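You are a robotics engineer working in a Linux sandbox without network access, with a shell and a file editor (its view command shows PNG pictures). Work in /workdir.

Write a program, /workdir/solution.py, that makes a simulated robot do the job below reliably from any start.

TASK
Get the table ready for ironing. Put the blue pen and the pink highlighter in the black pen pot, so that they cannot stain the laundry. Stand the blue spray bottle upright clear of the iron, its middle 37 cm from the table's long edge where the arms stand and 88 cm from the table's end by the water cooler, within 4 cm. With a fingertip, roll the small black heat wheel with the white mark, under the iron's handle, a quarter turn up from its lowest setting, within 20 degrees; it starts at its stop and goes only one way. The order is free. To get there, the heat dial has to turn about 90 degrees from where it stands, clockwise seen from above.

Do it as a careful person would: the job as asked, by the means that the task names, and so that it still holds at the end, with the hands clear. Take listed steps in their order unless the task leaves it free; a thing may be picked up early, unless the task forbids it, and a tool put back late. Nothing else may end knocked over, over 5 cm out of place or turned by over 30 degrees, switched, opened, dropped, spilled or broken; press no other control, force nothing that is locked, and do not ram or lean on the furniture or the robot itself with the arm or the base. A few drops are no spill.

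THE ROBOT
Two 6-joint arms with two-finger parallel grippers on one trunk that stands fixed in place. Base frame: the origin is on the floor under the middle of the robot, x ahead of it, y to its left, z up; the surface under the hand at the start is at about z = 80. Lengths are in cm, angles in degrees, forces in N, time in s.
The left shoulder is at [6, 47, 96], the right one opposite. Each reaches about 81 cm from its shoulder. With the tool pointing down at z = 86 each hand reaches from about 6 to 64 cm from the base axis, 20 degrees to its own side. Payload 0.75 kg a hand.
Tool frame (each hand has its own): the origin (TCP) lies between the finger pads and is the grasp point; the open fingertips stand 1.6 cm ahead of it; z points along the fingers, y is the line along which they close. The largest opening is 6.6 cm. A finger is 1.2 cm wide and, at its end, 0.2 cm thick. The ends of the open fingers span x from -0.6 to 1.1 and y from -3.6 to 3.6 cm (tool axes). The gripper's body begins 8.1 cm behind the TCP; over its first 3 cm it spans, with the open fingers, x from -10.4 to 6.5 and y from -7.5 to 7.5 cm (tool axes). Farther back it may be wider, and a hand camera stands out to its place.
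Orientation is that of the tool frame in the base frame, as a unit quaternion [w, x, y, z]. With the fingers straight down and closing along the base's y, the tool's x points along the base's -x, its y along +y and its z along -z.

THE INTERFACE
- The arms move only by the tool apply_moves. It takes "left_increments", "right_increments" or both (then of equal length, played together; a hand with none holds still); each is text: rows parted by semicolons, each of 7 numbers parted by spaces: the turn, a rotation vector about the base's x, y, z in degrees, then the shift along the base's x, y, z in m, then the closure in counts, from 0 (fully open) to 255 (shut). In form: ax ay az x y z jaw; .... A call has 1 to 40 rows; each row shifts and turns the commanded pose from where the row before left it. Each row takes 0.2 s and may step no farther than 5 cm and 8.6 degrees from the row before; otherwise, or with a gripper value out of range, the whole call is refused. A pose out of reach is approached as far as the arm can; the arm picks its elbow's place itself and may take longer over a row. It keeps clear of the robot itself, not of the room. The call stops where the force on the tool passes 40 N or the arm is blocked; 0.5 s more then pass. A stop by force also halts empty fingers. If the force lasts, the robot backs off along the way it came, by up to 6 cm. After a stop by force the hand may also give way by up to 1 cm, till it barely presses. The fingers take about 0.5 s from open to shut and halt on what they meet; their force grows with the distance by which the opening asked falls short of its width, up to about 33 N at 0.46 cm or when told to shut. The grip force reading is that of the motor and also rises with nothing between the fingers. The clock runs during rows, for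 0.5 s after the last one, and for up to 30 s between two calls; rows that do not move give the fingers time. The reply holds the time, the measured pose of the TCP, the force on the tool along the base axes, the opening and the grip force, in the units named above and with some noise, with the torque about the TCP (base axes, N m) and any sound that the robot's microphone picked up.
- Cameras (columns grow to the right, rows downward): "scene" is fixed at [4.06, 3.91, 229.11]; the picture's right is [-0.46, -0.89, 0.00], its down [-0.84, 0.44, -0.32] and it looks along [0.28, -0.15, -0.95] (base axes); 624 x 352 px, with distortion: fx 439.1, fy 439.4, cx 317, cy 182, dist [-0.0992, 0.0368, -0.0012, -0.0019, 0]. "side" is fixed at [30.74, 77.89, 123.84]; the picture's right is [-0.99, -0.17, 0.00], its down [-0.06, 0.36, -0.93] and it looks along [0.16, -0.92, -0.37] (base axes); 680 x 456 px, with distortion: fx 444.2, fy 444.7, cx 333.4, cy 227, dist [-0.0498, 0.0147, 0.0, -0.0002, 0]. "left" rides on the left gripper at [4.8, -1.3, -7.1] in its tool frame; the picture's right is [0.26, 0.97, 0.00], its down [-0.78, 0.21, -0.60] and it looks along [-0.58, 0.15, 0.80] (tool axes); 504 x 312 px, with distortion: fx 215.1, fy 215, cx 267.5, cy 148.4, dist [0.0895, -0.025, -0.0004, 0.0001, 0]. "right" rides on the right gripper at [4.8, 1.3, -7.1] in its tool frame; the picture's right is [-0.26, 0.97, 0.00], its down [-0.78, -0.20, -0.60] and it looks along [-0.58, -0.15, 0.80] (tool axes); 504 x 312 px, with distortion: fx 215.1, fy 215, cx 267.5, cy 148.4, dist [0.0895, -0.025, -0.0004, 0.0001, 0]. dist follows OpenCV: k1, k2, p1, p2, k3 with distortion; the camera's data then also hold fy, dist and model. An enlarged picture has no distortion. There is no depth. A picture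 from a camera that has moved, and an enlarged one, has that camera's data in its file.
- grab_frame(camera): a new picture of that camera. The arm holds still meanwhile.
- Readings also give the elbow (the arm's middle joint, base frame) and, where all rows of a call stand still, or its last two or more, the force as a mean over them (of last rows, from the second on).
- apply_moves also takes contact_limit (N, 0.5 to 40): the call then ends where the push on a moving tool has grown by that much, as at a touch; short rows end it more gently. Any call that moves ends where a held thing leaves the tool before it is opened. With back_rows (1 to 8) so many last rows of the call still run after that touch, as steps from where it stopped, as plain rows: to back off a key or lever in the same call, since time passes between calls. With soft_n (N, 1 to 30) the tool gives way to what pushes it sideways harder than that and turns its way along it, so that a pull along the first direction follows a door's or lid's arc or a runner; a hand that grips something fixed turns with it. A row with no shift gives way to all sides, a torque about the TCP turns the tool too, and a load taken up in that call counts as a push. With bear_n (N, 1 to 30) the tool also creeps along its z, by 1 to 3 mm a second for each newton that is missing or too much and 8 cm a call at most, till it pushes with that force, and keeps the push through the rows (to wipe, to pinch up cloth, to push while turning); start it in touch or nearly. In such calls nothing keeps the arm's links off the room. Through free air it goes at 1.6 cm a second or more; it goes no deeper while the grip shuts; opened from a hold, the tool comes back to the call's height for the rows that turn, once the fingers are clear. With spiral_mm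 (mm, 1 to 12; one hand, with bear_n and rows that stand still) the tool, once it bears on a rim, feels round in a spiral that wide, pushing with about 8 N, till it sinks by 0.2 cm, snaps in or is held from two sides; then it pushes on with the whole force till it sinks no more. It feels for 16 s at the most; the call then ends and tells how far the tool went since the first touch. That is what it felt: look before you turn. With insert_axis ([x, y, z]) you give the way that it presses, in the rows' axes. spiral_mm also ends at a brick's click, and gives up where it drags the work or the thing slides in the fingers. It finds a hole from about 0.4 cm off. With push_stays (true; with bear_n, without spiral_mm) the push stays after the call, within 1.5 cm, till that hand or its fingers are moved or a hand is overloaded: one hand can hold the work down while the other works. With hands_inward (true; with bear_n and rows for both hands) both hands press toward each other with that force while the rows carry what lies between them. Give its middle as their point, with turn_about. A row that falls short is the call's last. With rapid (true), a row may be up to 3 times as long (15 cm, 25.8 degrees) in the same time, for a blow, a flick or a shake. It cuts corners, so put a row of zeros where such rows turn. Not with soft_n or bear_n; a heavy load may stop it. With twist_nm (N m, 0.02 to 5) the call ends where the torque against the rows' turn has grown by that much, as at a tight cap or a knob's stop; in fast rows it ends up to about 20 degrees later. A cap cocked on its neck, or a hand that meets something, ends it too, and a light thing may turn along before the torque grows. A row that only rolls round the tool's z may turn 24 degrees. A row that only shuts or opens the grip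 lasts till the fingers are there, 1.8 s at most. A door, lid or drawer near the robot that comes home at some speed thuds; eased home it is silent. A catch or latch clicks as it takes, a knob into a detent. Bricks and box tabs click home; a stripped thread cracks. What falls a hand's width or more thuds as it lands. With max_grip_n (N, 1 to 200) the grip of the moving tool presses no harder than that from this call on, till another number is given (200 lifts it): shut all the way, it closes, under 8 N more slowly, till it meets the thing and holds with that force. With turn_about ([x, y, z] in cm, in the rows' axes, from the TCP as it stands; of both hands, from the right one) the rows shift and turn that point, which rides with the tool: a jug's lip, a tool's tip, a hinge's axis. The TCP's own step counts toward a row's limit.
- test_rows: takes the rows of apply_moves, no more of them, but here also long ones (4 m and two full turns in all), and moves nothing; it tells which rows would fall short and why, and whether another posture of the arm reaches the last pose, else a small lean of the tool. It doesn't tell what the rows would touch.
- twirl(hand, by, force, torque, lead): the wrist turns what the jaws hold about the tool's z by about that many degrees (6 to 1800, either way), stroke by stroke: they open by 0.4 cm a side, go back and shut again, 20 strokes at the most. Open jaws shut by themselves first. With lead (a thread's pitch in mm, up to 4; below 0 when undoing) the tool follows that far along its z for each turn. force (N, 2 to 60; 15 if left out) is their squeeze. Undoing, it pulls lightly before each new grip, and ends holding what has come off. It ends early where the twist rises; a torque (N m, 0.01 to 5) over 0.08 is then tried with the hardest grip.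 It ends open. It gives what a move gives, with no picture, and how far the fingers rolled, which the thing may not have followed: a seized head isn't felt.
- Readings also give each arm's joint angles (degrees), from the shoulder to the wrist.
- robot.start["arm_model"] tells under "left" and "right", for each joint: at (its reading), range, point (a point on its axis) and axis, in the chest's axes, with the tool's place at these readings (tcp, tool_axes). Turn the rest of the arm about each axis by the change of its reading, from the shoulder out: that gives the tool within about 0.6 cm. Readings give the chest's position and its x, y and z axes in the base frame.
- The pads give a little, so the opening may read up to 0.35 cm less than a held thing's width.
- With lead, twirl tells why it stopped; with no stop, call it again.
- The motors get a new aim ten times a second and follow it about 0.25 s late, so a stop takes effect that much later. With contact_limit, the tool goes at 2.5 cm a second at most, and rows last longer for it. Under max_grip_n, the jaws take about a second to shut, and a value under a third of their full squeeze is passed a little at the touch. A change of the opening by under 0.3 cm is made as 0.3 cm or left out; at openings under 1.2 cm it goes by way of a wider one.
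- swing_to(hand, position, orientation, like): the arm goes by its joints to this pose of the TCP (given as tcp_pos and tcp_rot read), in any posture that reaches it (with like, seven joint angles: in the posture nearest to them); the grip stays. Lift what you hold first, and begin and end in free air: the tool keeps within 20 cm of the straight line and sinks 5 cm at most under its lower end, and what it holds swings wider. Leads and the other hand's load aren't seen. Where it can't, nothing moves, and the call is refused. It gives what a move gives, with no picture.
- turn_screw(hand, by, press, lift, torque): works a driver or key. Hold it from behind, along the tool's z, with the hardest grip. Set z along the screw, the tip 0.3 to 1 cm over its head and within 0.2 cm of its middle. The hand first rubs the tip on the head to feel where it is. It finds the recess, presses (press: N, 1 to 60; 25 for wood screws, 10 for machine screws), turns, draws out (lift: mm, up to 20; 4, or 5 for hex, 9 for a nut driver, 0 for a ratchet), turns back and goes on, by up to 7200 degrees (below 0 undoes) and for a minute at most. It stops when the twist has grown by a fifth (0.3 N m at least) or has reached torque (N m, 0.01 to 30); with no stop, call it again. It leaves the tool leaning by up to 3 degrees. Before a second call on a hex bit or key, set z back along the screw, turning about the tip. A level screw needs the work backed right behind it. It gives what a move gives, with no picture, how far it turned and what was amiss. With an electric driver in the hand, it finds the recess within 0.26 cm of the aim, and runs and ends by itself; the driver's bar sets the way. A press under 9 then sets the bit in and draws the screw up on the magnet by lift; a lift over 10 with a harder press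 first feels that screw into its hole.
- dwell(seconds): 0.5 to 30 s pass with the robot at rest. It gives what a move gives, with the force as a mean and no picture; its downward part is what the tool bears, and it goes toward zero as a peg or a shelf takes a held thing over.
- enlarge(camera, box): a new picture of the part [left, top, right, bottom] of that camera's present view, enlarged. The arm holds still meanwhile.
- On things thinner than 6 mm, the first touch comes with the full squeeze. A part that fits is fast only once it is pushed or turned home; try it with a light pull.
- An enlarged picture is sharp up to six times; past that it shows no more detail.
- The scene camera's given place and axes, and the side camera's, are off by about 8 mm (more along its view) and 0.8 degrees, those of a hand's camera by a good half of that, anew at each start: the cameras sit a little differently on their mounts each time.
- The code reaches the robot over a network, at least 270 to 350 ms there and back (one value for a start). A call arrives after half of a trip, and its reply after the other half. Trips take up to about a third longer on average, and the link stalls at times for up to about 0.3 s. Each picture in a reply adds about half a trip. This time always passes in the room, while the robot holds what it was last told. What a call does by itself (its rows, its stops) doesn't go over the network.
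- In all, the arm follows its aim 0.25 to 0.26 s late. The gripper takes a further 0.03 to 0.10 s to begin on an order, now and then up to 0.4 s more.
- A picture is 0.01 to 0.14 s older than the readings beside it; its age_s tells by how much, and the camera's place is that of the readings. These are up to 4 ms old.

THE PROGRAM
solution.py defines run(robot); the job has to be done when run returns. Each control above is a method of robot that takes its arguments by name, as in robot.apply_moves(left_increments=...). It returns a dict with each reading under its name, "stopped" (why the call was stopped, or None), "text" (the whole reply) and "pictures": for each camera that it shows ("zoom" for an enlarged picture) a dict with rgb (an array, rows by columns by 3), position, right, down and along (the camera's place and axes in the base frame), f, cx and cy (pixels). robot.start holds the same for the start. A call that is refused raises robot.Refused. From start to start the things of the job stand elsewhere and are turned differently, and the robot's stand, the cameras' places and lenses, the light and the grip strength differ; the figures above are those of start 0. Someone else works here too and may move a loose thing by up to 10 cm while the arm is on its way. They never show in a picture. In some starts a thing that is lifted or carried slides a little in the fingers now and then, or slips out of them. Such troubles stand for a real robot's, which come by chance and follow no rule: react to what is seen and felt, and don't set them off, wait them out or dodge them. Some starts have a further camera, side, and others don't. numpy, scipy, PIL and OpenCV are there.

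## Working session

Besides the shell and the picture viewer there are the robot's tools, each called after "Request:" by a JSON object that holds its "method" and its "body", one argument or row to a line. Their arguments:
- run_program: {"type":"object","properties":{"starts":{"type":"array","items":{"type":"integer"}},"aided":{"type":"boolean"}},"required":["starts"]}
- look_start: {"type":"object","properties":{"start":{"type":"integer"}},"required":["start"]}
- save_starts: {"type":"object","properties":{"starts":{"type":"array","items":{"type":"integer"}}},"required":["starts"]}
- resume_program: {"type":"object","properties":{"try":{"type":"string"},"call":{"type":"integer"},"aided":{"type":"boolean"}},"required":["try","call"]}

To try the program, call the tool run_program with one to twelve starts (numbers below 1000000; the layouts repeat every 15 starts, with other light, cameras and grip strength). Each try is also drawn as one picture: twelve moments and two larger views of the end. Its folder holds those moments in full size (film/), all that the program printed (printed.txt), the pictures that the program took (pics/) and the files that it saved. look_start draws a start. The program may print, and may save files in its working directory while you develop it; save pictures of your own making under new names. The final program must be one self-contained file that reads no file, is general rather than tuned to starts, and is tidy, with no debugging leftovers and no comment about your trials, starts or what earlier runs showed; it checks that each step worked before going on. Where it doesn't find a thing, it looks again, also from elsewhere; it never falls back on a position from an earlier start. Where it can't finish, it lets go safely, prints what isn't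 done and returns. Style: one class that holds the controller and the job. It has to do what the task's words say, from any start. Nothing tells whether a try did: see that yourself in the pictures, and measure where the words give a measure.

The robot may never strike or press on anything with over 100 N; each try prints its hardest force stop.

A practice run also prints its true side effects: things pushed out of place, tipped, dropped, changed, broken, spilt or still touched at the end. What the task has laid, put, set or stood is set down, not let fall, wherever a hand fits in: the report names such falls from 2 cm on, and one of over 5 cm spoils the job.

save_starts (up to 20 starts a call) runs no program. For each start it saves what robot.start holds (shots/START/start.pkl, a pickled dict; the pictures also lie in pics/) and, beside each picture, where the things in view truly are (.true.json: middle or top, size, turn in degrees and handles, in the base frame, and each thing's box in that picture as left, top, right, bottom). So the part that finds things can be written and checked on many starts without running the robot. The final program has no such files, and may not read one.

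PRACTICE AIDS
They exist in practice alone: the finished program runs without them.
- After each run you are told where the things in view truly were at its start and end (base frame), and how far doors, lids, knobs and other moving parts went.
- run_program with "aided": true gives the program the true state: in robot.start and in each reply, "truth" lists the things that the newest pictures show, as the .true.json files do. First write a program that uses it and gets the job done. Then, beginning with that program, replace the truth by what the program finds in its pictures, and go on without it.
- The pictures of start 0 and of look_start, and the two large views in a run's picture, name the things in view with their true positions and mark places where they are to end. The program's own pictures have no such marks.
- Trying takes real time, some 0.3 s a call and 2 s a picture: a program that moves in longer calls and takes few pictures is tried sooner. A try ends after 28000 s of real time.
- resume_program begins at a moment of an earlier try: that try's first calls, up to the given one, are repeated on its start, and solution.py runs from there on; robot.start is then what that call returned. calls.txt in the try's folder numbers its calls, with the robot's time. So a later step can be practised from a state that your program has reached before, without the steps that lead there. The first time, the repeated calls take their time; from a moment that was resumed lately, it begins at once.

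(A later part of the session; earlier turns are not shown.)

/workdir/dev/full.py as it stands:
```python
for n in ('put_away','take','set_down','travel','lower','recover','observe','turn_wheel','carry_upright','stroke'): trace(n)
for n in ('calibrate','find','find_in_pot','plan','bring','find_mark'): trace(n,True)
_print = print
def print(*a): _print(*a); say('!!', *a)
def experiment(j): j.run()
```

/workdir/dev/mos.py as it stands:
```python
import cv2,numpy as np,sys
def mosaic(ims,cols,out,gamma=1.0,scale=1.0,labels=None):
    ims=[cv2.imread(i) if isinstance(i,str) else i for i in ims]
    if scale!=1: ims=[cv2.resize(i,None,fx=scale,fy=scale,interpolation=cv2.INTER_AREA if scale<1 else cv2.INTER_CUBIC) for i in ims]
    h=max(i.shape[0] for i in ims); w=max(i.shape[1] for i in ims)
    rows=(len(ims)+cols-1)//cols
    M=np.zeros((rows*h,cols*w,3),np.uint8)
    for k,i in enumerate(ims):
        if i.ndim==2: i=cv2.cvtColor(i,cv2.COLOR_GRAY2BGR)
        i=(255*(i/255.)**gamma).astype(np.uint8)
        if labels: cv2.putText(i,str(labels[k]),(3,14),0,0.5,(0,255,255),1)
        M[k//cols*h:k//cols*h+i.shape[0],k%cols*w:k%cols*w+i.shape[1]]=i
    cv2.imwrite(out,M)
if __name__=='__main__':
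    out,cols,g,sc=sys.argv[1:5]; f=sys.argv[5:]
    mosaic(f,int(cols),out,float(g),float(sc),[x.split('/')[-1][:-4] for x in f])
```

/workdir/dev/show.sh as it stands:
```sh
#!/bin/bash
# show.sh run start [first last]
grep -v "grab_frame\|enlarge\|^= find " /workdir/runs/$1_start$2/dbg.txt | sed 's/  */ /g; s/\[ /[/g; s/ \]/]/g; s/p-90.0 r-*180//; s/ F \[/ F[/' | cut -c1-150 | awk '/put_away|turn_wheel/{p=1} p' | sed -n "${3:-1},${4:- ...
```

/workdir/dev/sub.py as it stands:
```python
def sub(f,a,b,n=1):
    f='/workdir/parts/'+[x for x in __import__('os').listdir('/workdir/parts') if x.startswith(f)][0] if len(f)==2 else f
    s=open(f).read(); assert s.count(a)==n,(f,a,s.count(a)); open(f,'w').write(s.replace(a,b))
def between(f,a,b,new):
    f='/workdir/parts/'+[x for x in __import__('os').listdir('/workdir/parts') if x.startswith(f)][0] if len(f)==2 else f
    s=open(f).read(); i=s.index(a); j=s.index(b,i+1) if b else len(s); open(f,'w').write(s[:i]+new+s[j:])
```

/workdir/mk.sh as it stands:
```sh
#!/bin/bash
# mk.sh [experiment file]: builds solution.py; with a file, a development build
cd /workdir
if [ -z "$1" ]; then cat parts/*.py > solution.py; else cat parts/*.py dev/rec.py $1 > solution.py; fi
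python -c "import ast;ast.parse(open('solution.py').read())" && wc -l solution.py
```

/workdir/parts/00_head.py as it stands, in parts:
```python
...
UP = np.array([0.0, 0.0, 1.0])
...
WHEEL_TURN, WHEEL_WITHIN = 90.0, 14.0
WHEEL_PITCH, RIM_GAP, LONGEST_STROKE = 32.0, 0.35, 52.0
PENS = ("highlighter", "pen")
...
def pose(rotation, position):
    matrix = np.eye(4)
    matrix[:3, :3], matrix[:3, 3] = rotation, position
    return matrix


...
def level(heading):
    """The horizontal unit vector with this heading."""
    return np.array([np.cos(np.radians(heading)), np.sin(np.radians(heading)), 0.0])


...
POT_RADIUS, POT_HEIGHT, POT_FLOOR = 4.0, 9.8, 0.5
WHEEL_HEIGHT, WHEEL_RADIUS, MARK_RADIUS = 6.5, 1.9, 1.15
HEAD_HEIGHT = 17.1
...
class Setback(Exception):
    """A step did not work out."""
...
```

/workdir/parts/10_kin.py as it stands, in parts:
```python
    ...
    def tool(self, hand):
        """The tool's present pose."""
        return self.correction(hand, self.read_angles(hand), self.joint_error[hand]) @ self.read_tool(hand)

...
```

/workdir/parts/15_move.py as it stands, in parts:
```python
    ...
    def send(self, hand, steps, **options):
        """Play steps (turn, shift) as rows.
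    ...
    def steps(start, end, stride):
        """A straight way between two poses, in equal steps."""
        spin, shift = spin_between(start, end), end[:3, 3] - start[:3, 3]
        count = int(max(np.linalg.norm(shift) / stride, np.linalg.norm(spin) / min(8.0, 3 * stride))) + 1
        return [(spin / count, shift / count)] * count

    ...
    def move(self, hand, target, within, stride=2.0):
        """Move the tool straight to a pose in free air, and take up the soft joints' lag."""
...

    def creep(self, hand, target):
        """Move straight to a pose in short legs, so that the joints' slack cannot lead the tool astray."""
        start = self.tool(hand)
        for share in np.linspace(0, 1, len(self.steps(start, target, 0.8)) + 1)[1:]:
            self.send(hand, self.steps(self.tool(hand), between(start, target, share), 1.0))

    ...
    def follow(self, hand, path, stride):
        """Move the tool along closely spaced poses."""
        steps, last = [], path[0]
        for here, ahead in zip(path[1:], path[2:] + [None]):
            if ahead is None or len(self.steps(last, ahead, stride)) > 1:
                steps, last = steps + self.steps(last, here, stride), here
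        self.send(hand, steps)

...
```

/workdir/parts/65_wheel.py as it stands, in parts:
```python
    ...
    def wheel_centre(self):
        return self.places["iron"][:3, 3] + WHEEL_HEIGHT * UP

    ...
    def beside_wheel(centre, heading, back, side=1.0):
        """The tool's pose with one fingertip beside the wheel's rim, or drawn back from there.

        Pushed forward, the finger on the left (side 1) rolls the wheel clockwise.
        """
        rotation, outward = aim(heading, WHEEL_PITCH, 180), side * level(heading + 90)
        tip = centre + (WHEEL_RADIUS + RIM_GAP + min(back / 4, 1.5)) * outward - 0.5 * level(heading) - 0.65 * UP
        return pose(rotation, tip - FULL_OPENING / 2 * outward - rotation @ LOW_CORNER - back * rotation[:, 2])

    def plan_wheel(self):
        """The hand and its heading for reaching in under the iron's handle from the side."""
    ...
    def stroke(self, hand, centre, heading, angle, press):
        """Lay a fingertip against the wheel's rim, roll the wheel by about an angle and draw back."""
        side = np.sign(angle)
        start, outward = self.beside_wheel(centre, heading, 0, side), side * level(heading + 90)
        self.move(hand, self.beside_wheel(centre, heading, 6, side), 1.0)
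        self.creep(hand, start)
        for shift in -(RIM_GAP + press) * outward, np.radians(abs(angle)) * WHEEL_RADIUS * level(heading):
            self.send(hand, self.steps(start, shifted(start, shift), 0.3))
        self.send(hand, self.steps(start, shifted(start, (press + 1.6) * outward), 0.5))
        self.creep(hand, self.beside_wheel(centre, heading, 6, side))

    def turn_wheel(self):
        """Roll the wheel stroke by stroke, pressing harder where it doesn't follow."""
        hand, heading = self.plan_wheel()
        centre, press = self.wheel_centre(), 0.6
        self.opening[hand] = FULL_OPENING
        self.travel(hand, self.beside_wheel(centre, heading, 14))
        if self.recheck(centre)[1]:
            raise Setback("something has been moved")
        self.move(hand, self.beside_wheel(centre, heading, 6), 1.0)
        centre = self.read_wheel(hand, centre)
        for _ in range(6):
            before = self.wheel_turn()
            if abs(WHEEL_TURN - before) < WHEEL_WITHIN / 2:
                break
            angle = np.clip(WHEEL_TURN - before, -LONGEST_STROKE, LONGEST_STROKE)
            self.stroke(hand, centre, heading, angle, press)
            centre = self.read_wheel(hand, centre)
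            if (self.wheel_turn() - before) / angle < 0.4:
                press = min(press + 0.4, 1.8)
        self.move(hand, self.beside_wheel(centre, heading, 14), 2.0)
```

Request:
{"method": "run_program", "body": {
  "starts": [5],
  "aided": true
}}

```text
start 5: the program ran to its end; ended at 206 s after 133 calls; force stops 0; side effects: none; picture: runs/018_start5/film.png
truly, at the start (base frame, cm): heat dial middle [74.0, -26.0, 86.3], turned to 0.0 degrees (shut 0.0, open 210.0); pen middle [37.7, 16.8, 80.5], turned 22.0 degrees; pen pot middle [48.1, 4.1, 84.9], turned -78.0 degrees; highlighter middle [40.7, -25.3, 80.8], turned 51.0 degrees; blue spray bottle middle [56.0, -10.0, 86.9], turned -90.0 degrees; packing table top [89.0, 12.0, 80.0], turned -90.0 degrees; strip of tape middle [41.5, -84.8, 80.0], turned -90.0 degrees; strip of tape middle [47.5, -84.8, 80.0], turned -90.0 degrees; trigger middle [56.0, -6.5, 94.3], turned to -0.0 degrees (shut 0.0, open 20.0); spray head middle [56.0, -8.9, 89.5], turned -90.0 degrees; strip of tape middle [53.5, -84.8, 80.0], turned -90.0 degrees
truly, at the end (base frame, cm): heat dial middle [74.0, -26.0, 86.3], turned to 180.2 degrees (shut 0.0, open 210.0); pen middle [37.7, 16.8, 80.5], turned 22.0 degrees; pen pot middle [48.1, 4.1, 84.9], turned -78.0 degrees; highlighter middle [40.7, -25.3, 80.8], turned 51.0 degrees; blue spray bottle middle [56.0, -10.0, 86.9], turned -90.0 degrees; packing table top [89.0, 12.0, 80.0], turned -90.0 degrees; black iron middle [74.0, -28.3, 87.0], turned 90.0 degrees; spray head middle [56.0, -8.9, 89.5], turned -90.0 degrees; trigger middle [56.0, -6.5, 94.3], turned to -0.0 degrees (shut 0.0, open 20.0); pack of narrow bags middle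 [88.8, -3.1, 80.9], its own corners [[63.3, 16.2, 80.2], [66.5, -9.1, 80.8], [116.0, -18.9, 80.4], [117.3, -5.7, 80.6]], 100% lying open; yellow iron cord middle [96.8, -43.4, 81.0]; iron rest middle [104.2, -26.0, 80.4], turned 14.0 degrees; pack of wide bags middle [98.1, 6.2, 80.7], its own corners [[75.3, 17.8, 80.5], [74.8, -4.8, 80.4], [119.5, -5.3, 84.2], [119.7, 17.2, 84.1]], 100% lying open; creased handkerchief middle [70.8, -66.3, 80.1], its own corners [[56.8, -53.6, 80.1], [57.8, -78.4, 80.2], [83.2, -78.1, 80.1], [82.3, -53.2, 80.1]], 100% lying open
truly, parts that move: heat dial turns from 0 (shut) to 210 (open) degrees: 0 at the start, 0 to 180.2 on the way, 180.2 at the end; trigger turns from 0 (shut) to 20 (open) degrees: -0 at the start, -0 to -0 on the way, -0 at the end
```

```bash
cd /workdir && grep "^ST\|Trace\|Error" runs/018_start5/dbg.txt | sed 's/  */ /g'| cut -c4-130;  python dev/mos.py v/a.png 3 .6 1 $(ls runs/018_start5/pics/*.png | tail -5 | sed -n '1p;3p;5p')
```

```text
==== 1.2 0 [ 74.08 -26.12 86.5 ]
start s -1.16 y 2.23 z -0.62 Ft 1.3 Fz 6 TRUE 0.0 [ 74. -26.]
press s -0.83 y 2.04 z -0.50 Ft 2.4 Fz 4 TRUE 0.2 [ 74. -26.]
press s -0.80 y 2.02 z -0.53 Ft 4.4 Fz 5 TRUE 1.6 [ 74. -26.]
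push s -0.56 y 2.04 z -0.53 Ft 4.1 Fz 6 TRUE 8.3 [ 74. -26.]
push s -0.29 y 2.03 z -0.55 Ft 4.1 Fz 7 TRUE 15.8 [ 74. -26.]
push s 0.02 y 2.03 z -0.53 Ft 3.9 Fz 6 TRUE 25.0 [ 74. -26.]
push s 0.25 y 2.02 z -0.54 Ft 3.3 Fz 7 TRUE 32.6 [ 74. -26.]
push s 0.64 y 1.99 z -0.52 Ft 2.3 Fz 7 TRUE 42.4 [ 74. -26.]
push s 0.98 y 1.92 z -0.49 Ft 1.7 Fz 7 TRUE 52.0 [ 74. -26.]
push s 1.42 y 1.82 z -0.52 Ft 3.1 Fz 7 TRUE 63.0 [ 74. -26.]
out s 0.76 y 3.31 z -0.59 Ft -2.5 Fz 5 TRUE 62.7 [ 74. -26.]
==== 2.0 0 [ 74.06 -26.09 86.5 ]
start s -1.10 y 2.33 z -0.76 Ft 0.1 Fz 7 TRUE 62.7 [ 74. -26.]
press s -0.81 y 2.00 z -0.75 Ft 3.2 Fz 6 TRUE 63.9 [ 74. -26.]
press s -0.71 y 1.96 z -0.73 Ft 7.0 Fz 6 TRUE 67.7 [ 74. -26.]
push s -0.53 y 1.98 z -0.72 Ft 7.1 Fz 7 TRUE 72.7 [ 74. -26.]
push s -0.13 y 1.97 z -0.72 Ft 5.4 Fz 7 TRUE 85.1 [ 74. -26.]
push s 0.15 y 2.00 z -0.71 Ft 5.8 Fz 7 TRUE 93.4 [ 74. -26.]
push s 0.51 y 1.98 z -0.72 Ft 4.2 Fz 7 TRUE 104.2 [ 74. -26.]
push s 0.84 y 1.90 z -0.70 Ft 5.3 Fz 6 TRUE 114.2 [ 74. -26.]
push s 1.20 y 1.83 z -0.70 Ft 4.1 Fz 6 TRUE 124.8 [ 74. -26.]
out s 0.44 y 3.33 z -0.73 Ft -1.2 Fz 6 TRUE 124.1 [ 74. -26.]
==== 1.6 0.35 [ 74.05 -26.03 86.5 ]
start s -1.14 y 2.33 z -0.38 Ft 0.3 Fz 6 TRUE 124.1 [ 74. -26.]
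press s -0.71 y 1.93 z -0.35 Ft 2.6 Fz 5 TRUE 124.3 [ 74. -26.]
press s -0.59 y 1.93 z -0.34 Ft 5.0 Fz 5 TRUE 126.9 [ 74. -26.]
push s -0.37 y 1.91 z -0.33 Ft 3.3 Fz 6 TRUE 133.4 [ 74. -26.]
push s -0.05 y 1.91 z -0.33 Ft 4.7 Fz 6 TRUE 142.9 [ 74. -26.]
push s 0.32 y 1.84 z -0.23 Ft 3.0 Fz 6 TRUE 150.4 [ 74. -26.]
push s 0.69 y 1.74 z -0.16 Ft 2.1 Fz 8 TRUE 158.3 [ 74. -26.]
push s 1.10 y 1.65 z -0.15 Ft 2.7 Fz 8 TRUE 169.7 [ 74. -26.]
push s 1.45 y 1.52 z -0.11 Ft 1.6 Fz 7 TRUE 179.2 [ 74. -26.]
out s 0.57 y 3.44 z -0.35 Ft -2.2 Fz 7 TRUE 180.2 [ 74. -26.]
```

View /workdir/v/a.png

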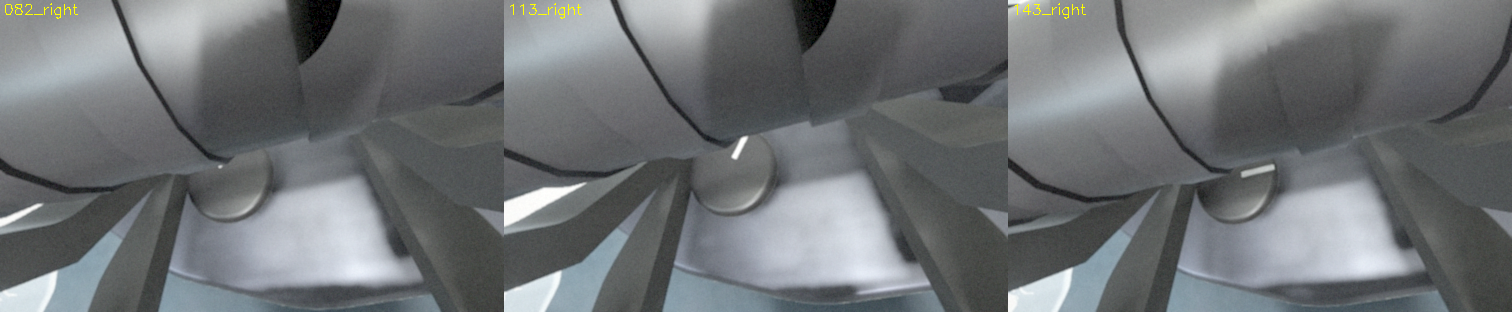

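```bash
cd /workdir && cat > /tmp/ed.py <<'E'
exec(open('/workdir/dev/sub.py').read())
sub('00','WHEEL_PITCH, RIM_GAP, LONGEST_STROKE = 32.0, 0.35, 52.0','WHEEL_PITCH, LONGEST_STROKE = 32.0, 48.0')
sub('00','6.5, 1.9, 1.15','6.5, 2.0, 1.15')
sub('65','tip = centre + (WHEEL_RADIUS + RIM_GAP + min(back / 4, 1.5)) * outward - 0.5 * level(heading) - 0.65 * UP','tip = centre + (WHEEL_RADIUS + 0.25 + min(back / 4, 1.5)) * outward - 1.1 * level(heading) - 0.7 * UP')
between('65','        side = np.sign(angle)','    def turn_wheel','''        side = np.sign(angle)
        forward, outward = level(heading), side * level(heading + 90)
        start, clear = (self.beside_wheel(centre, heading, back, side) for back in (0, 6))
        self.move(hand, clear, 1.0)
        self.creep(hand, start)
        self.push(hand, press * (0.25 * forward - outward))
        travelled = (self.tool(hand) - start)[:3, 3] @ forward
        self.push(hand, (0.3 + np.radians(abs(angle)) * WHEEL_RADIUS - travelled) * forward)
        self.push(hand, (press + 1.2) * (outward - 0.4 * forward))
        self.creep(hand, clear)

''')
sub('65','self.wheel_centre(), 0.6','self.wheel_centre(), 1.9')
sub('65','''< 0.4:
                press = min(press + 0.4, 1.8)''','''< 0.6:
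                press = min(press + 0.5, 3.4)''')
sub('65','''        hand, heading = self.plan_wheel()
''','''        if "iron" not in self.places:
            raise Setback("the iron is not found")
        hand, heading = self.plan_wheel()
''')
sub('15','    def creep(self','''    def push(self, hand, shift):
        """Shift the tool's aim slowly, whether or not the tool can follow."""
        self.send(hand, self.steps(np.eye(4), pose(np.eye(3), shift), 0.4))

    def creep(self''')
E
python /tmp/ed.py; ./mk.sh dev/full.py
```

```text
1318 solution.py
```

Request:
{"method": "run_program", "body": {
  "starts": [0,1,2,3],
  "aided": true
}}

```text
start 0: the program ran to its end; ended at 3245 s after 1674 calls; force stops 0; side effects: iron was pushed out of place; picture: runs/019_start0/film.png
truly, at the start (base frame, cm): heat dial middle [69.0, -21.0, 86.3], turned to 0.0 degrees (shut 0.0, open 210.0); pen middle [40.1, 27.9, 80.5], turned -149.0 degrees; pen pot middle [44.5, 16.5, 84.9], turned 171.0 degrees; highlighter middle [44.7, -4.3, 80.8], turned 91.0 degrees; blue spray bottle middle [51.0, -5.0, 86.9], turned -90.0 degrees; packing table top [84.0, 17.0, 80.0], turned -90.0 degrees; strip of tape middle [36.5, -79.8, 80.0], turned -90.0 degrees; trigger middle [51.0, -1.5, 94.3], turned to -0.0 degrees (shut 0.0, open 20.0); strip of tape middle [42.5, -79.8, 80.0], turned -90.0 degrees; spray head middle [51.0, -3.9, 89.5], turned -90.0 degrees; strip of tape middle [48.5, -79.8, 80.0], turned -90.0 degrees; creased handkerchief middle [65.8, -61.3, 80.1], its own corners [[51.8, -48.6, 80.1], [52.7, -73.4, 80.2], [78.2, -73.1, 80.1], [77.3, -48.2, 80.1]], 100% lying open
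truly, at the end (base frame, cm): heat dial middle [72.6, -38.2, 86.3], turned to 66.7 degrees (shut 0.0, open 210.0); pen middle [45.1, 17.0, 86.3], turned 158.0 degrees; pen pot middle [44.5, 16.6, 84.9], turned 172.0 degrees; highlighter middle [45.5, 15.2, 86.4], turned 165.0 degrees; blue spray bottle middle [60.0, 25.9, 86.9], turned -24.0 degrees; packing table top [84.0, 17.0, 80.0], turned -90.0 degrees; strip of tape middle [36.5, -79.8, 80.0], turned -90.0 degrees; strip of tape middle [42.5, -79.8, 80.0], turned -90.0 degrees; strip of tape middle [48.5, -79.8, 80.0], turned -90.0 degrees
truly, parts that move: heat dial turns from 0 (shut) to 210 (open) degrees: 0 at the start, 0 to 82 on the way, 66.7 at the end; trigger turns from 0 (shut) to 20 (open) degrees: -0 at the start, -0 to -0 on the way, -0 at the end
Setback: no place is found for the bottle
Setback: something is in the way of the bottle
Setback: the bottle is not found
Setback: the highlighter slipped out of the fingers
Setback: no hand can bring the highlighter to its place
Setback: no hand can bring the pen to its place
Setback: no hand can bring the pen to its place
Setback: the bottle is not found
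Setback: the bottle is not found
Setback: no hand can bring the highlighter to its place
Setback: no hand can bring the highlighter to its place
Setback: no hand can bring the pen to its place
Setback: no hand can bring the pen to its place
Setback: the bottle is not found
Setback: the bottle is not found
Setback: no hand can bring the highlighter to its place
Setback: no hand can bring the pen to its place
Setback: no hand can bring the pen to its place
Not done: bottle, highlighter, pen, wheel

start 1: the program ran to its end; ended at 619 s after 275 calls; force stops 0; side effects: none; picture: runs/019_start1/film.png
truly, at the start (base frame, cm): heat dial middle [69.0, -31.0, 86.3], turned to 0.0 degrees (shut 0.0, open 210.0); pen middle [38.6, 15.6, 80.5], turned -73.0 degrees; pen pot middle [46.0, -3.5, 84.9], turned 37.0 degrees; highlighter middle [33.5, -22.8, 80.8], turned 52.0 degrees; blue spray bottle middle [51.0, -15.0, 86.9], turned -90.0 degrees; packing table top [84.0, 7.0, 80.0], turned -90.0 degrees; trigger middle [51.0, -11.5, 94.3], turned to -0.0 degrees (shut 0.0, open 20.0); spray head middle [51.0, -13.9, 89.5], turned -90.0 degrees; strip of tape middle [36.5, -89.8, 80.0], turned -90.0 degrees; strip of tape middle [42.5, -89.8, 80.0], turned -90.0 degrees; strip of tape middle [48.5, -89.8, 80.0], turned -90.0 degrees
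truly, at the end (base frame, cm): heat dial middle [69.0, -31.0, 86.3], turned to 83.9 degrees (shut 0.0, open 210.0); pen middle [46.3, -3.4, 86.3], turned 132.0 degrees; pen pot middle [45.6, -3.4, 84.9], turned 35.0 degrees; highlighter middle [44.6, -4.7, 86.4], turned 55.0 degrees; blue spray bottle middle [51.0, -15.0, 86.9], turned -90.0 degrees; packing table top [84.0, 7.0, 80.0], turned -90.0 degrees; strip of tape middle [36.5, -89.8, 80.0], turned -90.0 degrees; strip of tape middle [42.5, -89.8, 80.0], turned -90.0 degrees
truly, parts that move: heat dial turns from 0 (shut) to 210 (open) degrees: 0 at the start, 0 to 83.9 on the way, 83.9 at the end; trigger turns from 0 (shut) to 20 (open) degrees: -0 at the start, -0 to -0 on the way, -0 at the end
Setback: the bottle is no longer where it was seen
Setback: the bottle is no longer where it was seen
Setback: the fingers missed the highlighter
Setback: the bottle is no longer where it was seen
Setback: the bottle is no longer where it was seen
Setback: the bottle is no longer where it was seen
Setback: the bottle is no longer where it was seen
Setback: the bottle is no longer where it was seen
Not done: bottle

start 2: the program ran to its end; ended at 1530 s after 701 calls; force stops 0; side effects: none; picture: runs/019_start2/film.png
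truly, at the start (base frame, cm): heat dial middle [69.0, -21.0, 86.3], turned to 0.0 degrees (shut 0.0, open 210.0); pen middle [48.3, 34.1, 80.5], turned 100.0 degrees; pen pot middle [42.4, 8.4, 84.9], turned 173.0 degrees; highlighter middle [31.9, -21.3, 80.8], turned -103.0 degrees; blue spray bottle middle [51.0, -5.0, 86.9], turned -90.0 degrees; packing table top [84.0, 17.0, 80.0], turned -90.0 degrees; strip of tape middle [36.5, -79.8, 80.0], turned -90.0 degrees; strip of tape middle [42.5, -79.8, 80.0], turned -90.0 degrees; trigger middle [51.0, -1.5, 94.3], turned to -0.0 degrees (shut 0.0, open 20.0); spray head middle [51.0, -3.9, 89.5], turned -90.0 degrees; strip of tape middle [48.5, -79.8, 80.0], turned -90.0 degrees; creased handkerchief middle [65.8, -61.3, 80.1], its own corners [[51.8, -48.6, 80.1], [52.8, -73.4, 80.2], [78.2, -73.1, 80.1], [77.3, -48.2, 80.1]], 100% lying open
truly, at the end (base frame, cm): heat dial middle [69.4, -22.4, 86.3], turned to 79.5 degrees (shut 0.0, open 210.0); pen middle [43.3, 6.6, 87.1], turned -70.0 degrees; pen pot middle [42.4, 8.4, 84.9], turned 173.0 degrees; highlighter middle [39.4, -12.4, 80.8], turned 164.0 degrees; blue spray bottle middle [60.4, 27.6, 86.9], turned -51.0 degrees; packing table top [84.0, 17.0, 80.0], turned -90.0 degrees; strip of tape middle [36.5, -79.8, 80.0], turned -90.0 degrees; strip of tape middle [42.5, -79.8, 80.0], turned -90.0 degrees; strip of tape middle [48.5, -79.8, 80.0], turned -90.0 degrees
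truly, parts that move: heat dial turns from 0 (shut) to 210 (open) degrees: 0 at the start, 0 to 81.3 on the way, 79.5 at the end; trigger turns from 0 (shut) to 20 (open) degrees: -0 at the start, -0 to -0 on the way, -0 at the end
Setback: the highlighter slipped out of the fingers
Setback: no place is found for the highlighter
Setback: the fingers missed the pen
Setback: no place is found for the highlighter
Setback: no place is found for the highlighter
Setback: the highlighter slipped out of the fingers
Setback: no place is found for the highlighter
Setback: no place is found for the highlighter
Not done: highlighter

start 3: the program ran to its end; ended at 921 s after 551 calls; force stops 0; side effects: none; picture: runs/019_start3/film.png
truly, at the start (base frame, cm): heat dial middle [69.0, -21.0, 86.3], turned to 0.0 degrees (shut 0.0, open 210.0); pen middle [48.5, 29.4, 80.5], turned 98.0 degrees; pen pot middle [45.2, 15.0, 84.9], turned -173.0 degrees; highlighter middle [42.8, -30.4, 80.8], turned 5.0 degrees; blue spray bottle middle [51.0, -5.0, 86.9], turned -90.0 degrees; packing table top [84.0, 17.0, 80.0], turned -90.0 degrees; strip of tape middle [36.5, -79.8, 80.0], turned -90.0 degrees; trigger middle [51.0, -1.5, 94.3], turned to -0.0 degrees (shut 0.0, open 20.0); strip of tape middle [42.5, -79.8, 80.0], turned -90.0 degrees; spray head middle [51.0, -3.9, 89.5], turned -90.0 degrees; strip of tape middle [48.5, -79.8, 80.0], turned -90.0 degrees
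truly, at the end (base frame, cm): heat dial middle [69.2, -23.7, 86.3], turned to 80.2 degrees (shut 0.0, open 210.0); pen middle [48.5, 29.4, 80.5], turned 98.0 degrees; pen pot middle [45.0, 14.3, 84.9], turned -178.0 degrees; highlighter middle [45.4, 13.5, 86.1], turned 169.0 degrees; blue spray bottle middle [60.8, 26.7, 86.9], turned -24.0 degrees; packing table top [84.0, 17.0, 80.0], turned -90.0 degrees; strip of tape middle [36.5, -79.8, 80.0], turned -90.0 degrees; strip of tape middle [42.5, -79.8, 80.0], turned -90.0 degrees; strip of tape middle [48.5, -79.8, 80.0], turned -90.0 degrees
truly, parts that move: heat dial turns from 0 (shut) to 210 (open) degrees: 0 at the start, 0 to 82.2 on the way, 80.2 at the end; trigger turns from 0 (shut) to 20 (open) degrees: -0 at the start, -0 to -0 on the way, -0 at the end
Setback: no place is found for the bottle
Setback: something is in the way of the bottle
Setback: no hand can bring the highlighter to its place
Setback: no hand can bring the highlighter to its place
Setback: no hand can bring the pen to its place
Setback: no hand can bring the pen to its place
Setback: no hand can bring the highlighter to its place
Setback: no hand can bring the highlighter to its place
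Setback: no hand can bring the pen to its place
Setback: no hand can bring the pen to its place
Setback: no hand can bring the highlighter to its place
Setback: no hand can bring the pen to its place
Setback: no hand can bring the pen to its place
Setback: no hand can bring the pen to its place
Not done: highlighter, pen
```

```bash
cd /workdir; dev/show.sh 019 0 1 48; grep "calibrate" runs/019_*/dbg.txt | sed 's/.*->//' | tr '\n' ' '; grep "^= find " runs/019_start0/dbg.txt | head -24 | sed 's/\[pic.*\] ->/->/; s/p-90.0 r-*180//; s/  */ /g' | cut -c1-110
```

```text
> put_away bottle 
= plan bottle -> [left, <0.30 0.00 17.10 h-172 p30.0 r-0>, False] 2.8s
> travel left <49.99 3.16 101.60 h-85 p30.0 r0> 
 #55 t126 l rows30 <49.73 3.16 101.13 h-85 p29.8 r-1> F[-19 12 -3] w 6.59 0 q [31 32 73 65 52 -85] 
> take left bottle <0.30 0.00 17.10 h-172 p30.0 r-0> 
 #58 t130 l rows5 <50.36 -4.61 96.97 h-85 p29.9 r-0> F[-18 17 -1] w 6.59 0 q [38 45 56 61 48 -78] 
 #59 t132 l rows5 <50.45 -4.67 96.90 h-85 p29.9 r0> F[-10 8 2] w 1.87 33 q [38 46 56 61 48 -78] 
 #60 t134 l rows5 <50.67 -4.84 99.08 h-85 p30.6 r-1> F[-11 8 -7] w 1.81 33 q [38 46 51 57 51 -71] 
 ~ in hand bottle [50.7 -5.1 86.9] off [0.2 -0.13 -2.18] tool [1.8 0.22 1.23] yaw -83.0 tilt 0.0 exp 1
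 #61 t136 l rows2 <50.55 -4.84 99.48 h-86 p30.9 r-1> F[-2 2 -11] w 1.78 33 q [38 46 50 56 52 -70] 
 ~ in hand bottle [50.5 -5.1 87.3] off [0.12 -0.18 -2.18] tool [1.77 0.14 1.28] yaw -83.0 tilt 0.0 exp 1
 #62 t137 l rows2 <50.46 -4.79 100.67 h-85 p30.3 r0> F[8 -6 -8] w 1.78 33 q [38 45 50 56 52 -70] 
 ~ in hand bottle [50.6 -5.2 88.5] off [0.15 -0.24 -2.17] tool [1.74 0.13 1.31] yaw -83.0 tilt 1.0 exp 0
> set_down left <bound method IroningJob.goal_places of <<run_path>.IroningJ 
> carry_upright left <59.63 25.58 100.90 h-48 p29.9 r0> 
 #63 t142 l rows18 <60.02 25.48 102.78 h-48 p29.0 r2> F[20 -4 -2] w 1.78 33 q [10 18 92 69 35 -86] 
 ~ in hand bottle [60.6 25.6 90.6] off [0.13 0.26 -2.18] tool [1.97 0.21 0.97] yaw -47.0 tilt 3.0 exp 2
= bring left <function IroningJob.set_down.<locals>.places at 0x7f06a9f4b -> <59.80 25.40 80.00 h-48 > 2.7s
 #66 t146 l rows1 <59.59 25.79 101.59 h-47 p29.3 r1> F[16 -1 -1] w 1.78 33 q [10 18 94 72 34 -88] 
 ~ in hand bottle [60. 25.9 89.4] off [0.08 0.29 -2.2] tool [1.99 0.22 0.94] yaw -46.0 tilt 2.0 exp 1
 #67 t147 l rows1 <59.53 25.66 101.47 h-47 p29.5 r0> F[2 -1 -4] w 1.78 33 q [10 18 95 72 34 -88] 
 ~ in hand bottle [59.8 25.8 89.2] off [0.03 0.33 -2.27] tool [2.08 0.23 0.92] yaw -46.0 tilt 2.0 exp 0
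> lower left <59.63 25.58 96.90 h-48 p29.9 r0> 
 #68 t152 l rows20 <59.37 25.50 99.28 h-48 p28.1 r1> F[1 0 8] w 1.78 33 q [11 19 98 82 32 -99] 
 ~ in hand bottle [59.8 25.6 87.] off [-0.04 0.43 -2.29] tool [2.19 0.22 0.78] yaw -46.0 tilt 2.0 exp 2
 #69 t155 l rows14 <59.39 25.49 99.23 h-47 p27.5 r1> F[4 1 9] w 1.78 33 q [10 20 98 83 32 -100] 
 ~ in hand bottle [59.8 25.5 87.] off [-0.12 0.42 -2.25] tool [2.18 0.16 0.69] yaw -46.0 tilt 2.0 exp 2
 #70 t156 l rows1 <59.47 25.79 99.15 h-47 p31.1 r-0> F[-11 1 -3] w 1.78 33 q [11 20 96 73 33 -89] 
 ~ in hand bottle [59.4 25.9 86.9] off [-0.03 0.2 -2.25] tool [2.01 0.12 1.02] yaw -46.0 tilt 0.0 exp 1
 #71 t157 l rows1 <59.47 25.48 99.89 h-49 p31.3 r-0> F[-10 -1 -7] w 1.78 33 q [10 20 94 70 35 -87] 
 ~ in hand bottle [59.4 25.6 87.7] off [-0.02 0.15 -2.18] tool [1.93 0.1 1.03] yaw -47.0 tilt 1.0 exp 2
!! Setback: no place is found for the bottle
> recover 
> set_down left <bound method IroningJob.handover_places of <<run_path>.Iron 
> carry_upright left <33.73 4.24 100.90 h-74 p29.9 r0> 
 #72 t167 l rows22 <33.95 4.30 101.17 h-73 p29.4 r0> F[13 -11 -3] w 1.78 33 q [48 5 114 84 22 -96] 
 ~ in hand bottle [34.2 3.8 89.] off [0.11 -0.21 -2.17] tool [1.78 0.03 1.26] yaw -72.0 tilt 2.0 exp 1
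= bring left <function IroningJob.set_down.<locals>.places at 0x7f06a9f4b -> <33.80 4.00 80.00 h-74 > 6.1s
> lower left <33.73 4.24 96.90 h-74 p29.9 r0> 
 #75 t174 l rows19 <33.80 4.49 99.33 h-73 p27.7 r2> F[1 -2 7] w 1.78 33 q [48 6 118 101 22 -115] 
 ~ in hand bottle [34.2 3.9 87.1] off [-0.01 -0.06 -2.25] tool [1.96 -0.08 1.09] yaw -73.0 tilt 3.0 exp 3
 #76 t178 l rows14 <33.81 4.42 99.29 h-73 p27.0 r2> F[0 0 9] w 1.78 33 q [48 6 118 103 23 -117] 
 ~ in hand bottle [34.2 3.8 87.] off [-0.04 0.02 -2.32] tool [2.08 -0.09 1.02] yaw -73.0 tilt 3.0 exp 3
 #77 t179 l rows1 <33.60 4.42 99.11 h-74 p31.2 r-1> F[1 1 -4] w 1.78 33 q [48 6 116 86 22 -98] 
 ~ in hand bottle [33.6 4.3 86.9] off [0.17 -0.06 -2.21] tool [1.83 0.18 1.23] yaw -72.0 tilt 0.0 exp 2
 #78 t180 l rows1 <33.75 4.40 99.48 h-74 p31.9 r-0> F[1 2 -11] w 1.78 33 q [48 6 115 82 22 -94] 
 ~ in hand bottle [33.9 4.3 87.3] off [0.21 -0.19 -2.17] tool [1.72 0.16 1.35] yaw -73.0 tilt 1.0 exp 2
 #79 t181 l rows1 <33.86 4.16 100.88 h-73 p30.1 r0> F[1 0 -8] w 1.78 33 q [48 5 114 82 22 -94] 
 0.14 11.0s  0.11 10.0s  0.12 11.6s  0.12 11.1s = find pot -> [0.784038, <44.25 16.40 80.00 h-180 >] 0.2s
= find bottle -> [0.653158, <50.65 -4.90 80.00 h-93 >] 0.4s
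= find iron -> [0.7220353, <68.80 -21.15 80.00 h-93 >] 2.1s
= find highlighter -> [0.88547426, <44.40 -4.35 80.00 h92 >] 0.3s
= find pen -> [0.70025545, <39.80 27.70 80.00 h32 >] 0.3s
= find highlighter -> [0.89189863, <44.45 -4.40 80.00 h92 >] 0.2s
= find pot -> [0.73515993, <44.10 16.50 80.00 h-180 >] 0.0s
= find bottle -> [0.66243047, <50.65 -4.90 80.00 h-93 >] 0.3s
= find iron -> [0.7044268, <68.85 -21.35 80.00 h-93 >] 1.2s
= find pen -> [0.27182597, <40.40 28.05 80.00 h31 >] 0.2s
= find highlighter -> [0.88742274, <44.45 -4.40 80.00 h92 >] 0.3s
= find iron -> [0.7050496, <68.90 -21.15 80.00 h-93 >] 1.1s
= find pot -> [0.79295534, <44.20 16.40 80.00 h-180 >] 0.0s
= find pen -> [0.70010376, <39.90 27.70 80.00 h32 >] 0.3s
= find highlighter -> [0.8925407, <44.40 -4.40 80.00 h92 >] 0.3s
= find iron -> [0.70237666, <68.95 -21.05 80.00 h-93 >] 1.0s
= find pot -> [0.33563825, <44.45 16.55 80.00 h-180 >] 0.0s
= find pen -> [0.2550543, <43.70 30.00 80.00 h-144 >] 0.2s
= find highlighter -> [0.881364, <44.45 -4.40 80.00 h92 >] 0.3s
= find iron -> [0.70915073, <68.95 -21.10 80.00 h-93 >] 1.1s
= find pot -> [0.5119386, <44.45 16.55 80.00 h-180 >] 0.0s
= find pen -> [0.354381, <43.70 30.00 80.00 h-150 >] 0.2s
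= find highlighter -> [0.6496574, <44.50 -4.70 80.00 h90 >] 0.2s
= find iron -> [0.6687122, <68.95 -21.20 80.00 h-93 >] 1.0s
```

```bash
cd /workdir && for r in 011_start3 019_start2 019_start3; do echo $r; grep -B1 "in hand bottle" runs/$r/dbg.txt | sed 's/  */ /g' | cut -c1-120 | head -8; done; dev/show.sh 019 1 1 12; grep "^= find bottle" runs/019_start1/dbg.txt | sed 's/\[pic.*\] ->/->/; s/p-90.0 r-*180//; s/  */ /g' | cut -c1-110 | head -6
```

```text
011_start3
 #63 t134 l rows5 <51.57 -4.29 98.34 h-82 p31.0 r-1> F [-14 10 -9] w 1.85 33 q [ 38 45 53 58 47 -71] 
 ~ in hand bottle [50.7 -4.9 88.5] off [-0.7 -0.4 -0. ] tool [-0.13 -0.75 0.26] yaw -85.0 tilt 2.0 exp 2
 #64 t136 l rows3 <51.63 -4.46 99.72 h-82 p30.7 r-1> F [ 0 -1 -7] w 1.83 33 q [ 38 45 51 57 49 -69] 
 ~ in hand bottle [50.9 -5.2 89.9] off [-0.65 -0.48 0.02] tool [-0.21 -0.71 0.32] yaw -86.0 tilt 1.0 exp 1
--
 #65 t142 l rows20 <60.42 27.39 102.13 h-49 p29.1 r1> F [23 -3 -3] w 1.83 32 q [ 8 19 92 72 38 -89] 
 ~ in hand bottle [60.2 26.5 92.4] off [-0.64 -0.57 0.1 ] tool [-0.1 -0.86 -0.04] yaw -53.0 tilt 1.0 exp 1
--
019_start2
 #63 t142 l rows5 <51.32 -4.93 99.03 h-84 p31.0 r-1> F [-14 11 -6] w 1.87 29 q [ 38 47 49 54 49 -66] 
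 ~ in hand bottle [51.1 -5. 89. ] off [-0.02 -0.01 0.02] tool [-0.02 -0.02 -0. ] yaw -88.0 tilt 3.0 exp 2
 #64 t143 l rows2 <51.43 -4.93 99.42 h-83 p31.2 r-1> F [ -4 2 -10] w 1.87 29 q [ 38 47 48 53 50 -65] 
 ~ in hand bottle [51.2 -5. 89.5] off [-0.08 -0.04 0.13] tool [-0.13 -0.09 -0.04] yaw -88.0 tilt 2.0 exp 1
 #65 t145 l rows2 <51.40 -5.09 100.60 h-83 p30.4 r0> F [ 23 -17 -3] w 1.87 28 q [ 38 46 47 53 50 -65] 
 ~ in hand bottle [51.3 -5.3 90.6] off [-0.1 -0.07 0.05] tool [-0.07 -0.11 0.02] yaw -88.0 tilt 1.0 exp 0
--
 #66 t150 l rows20 <60.10 27.51 102.74 h-48 p28.9 r1> F [19 -3 -7] w 1.87 30 q [ 8 18 93 69 37 -85] 
019_start3
 #63 t139 l rows5 <51.48 -4.42 98.91 h-83 p30.9 r-1> F [-13 10 -6] w 1.96 1 q [ 38 45 51 58 49 -71] 
 ~ in hand bottle [50.6 -5.2 86.9] off [-0.77 -0.49 -2.09] tool [ 1.61 -0.79 1.41] yaw -82.0 tilt 1.0 exp 1
 #64 t140 l rows2 <51.30 -4.36 99.09 h-84 p31.4 r-1> F [ -6 3 -11] w 1.78 33 q [ 38 45 51 57 50 -70] 
 ~ in hand bottle [50.4 -5. 87.1] off [-0.74 -0.45 -2.08] tool [ 1.6 -0.75 1.4 ] yaw -83.0 tilt 1.0 exp 2
 #65 t142 l rows2 <51.34 -4.41 100.51 h-83 p30.1 r-0> F [ 8 -6 -8] w 1.78 33 q [ 38 44 51 57 50 -70] 
 ~ in hand bottle [50.6 -5.4 88.5] off [-0.76 -0.59 -2.1 ] tool [ 1.57 -0.82 1.49] yaw -83.0 tilt 1.0 exp 0
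--
 #66 t147 l rows19 <60.13 27.28 102.80 h-48 p28.7 r2> F [21 -4 -3] w 1.78 33 q [ 8 18 92 72 38 -90] 
> put_away bottle 
= plan bottle -> [right, <0.30 0.00 17.10 h0 p60.0 r0>, True] 9.9s
> travel right <50.68 -19.24 104.89 h87 p60.0 r0> 
 #58 t138 r rows22 <50.07 -19.50 104.91 h88 p59.7 r2> F[-14 -5 -3] w 6.6 0 q [21 23 65 30 80 -63] 
!! Setback: the bottle is no longer where it was seen
> recover 
> observe 
> travel right <28.12 -62.49 112.00 h-35 p90.0 r-0> 
 #61 t147 r rows23 <29.14 -62.29 112.24 h-34 p89.5 r-0> F[12 -7 6] w 6.6 0 q [-34 -14 93 2 101 4] 
> put_away bottle 
= plan bottle -> [right, <0.30 0.00 17.10 h0 p60.0 r0>, True] 10.0s
> travel right <51.00 -19.25 104.89 h90 p60.0 r-0> 
= find bottle -> [0.7282356, <50.90 -15.05 80.00 h-93 >] 0.8s
= find bottle -> [0.00, None] 0.0s
= find bottle -> [0.7285111, <51.00 -15.05 80.00 h-90 >] 0.9s
= find bottle -> [0.00, None] 0.0s
= find bottle -> [0.73058724, <51.00 -15.05 80.00 h-90 >] 0.9s
= find bottle -> [0.69239366, <50.85 -15.00 80.00 h-92 >] 0.3s
```

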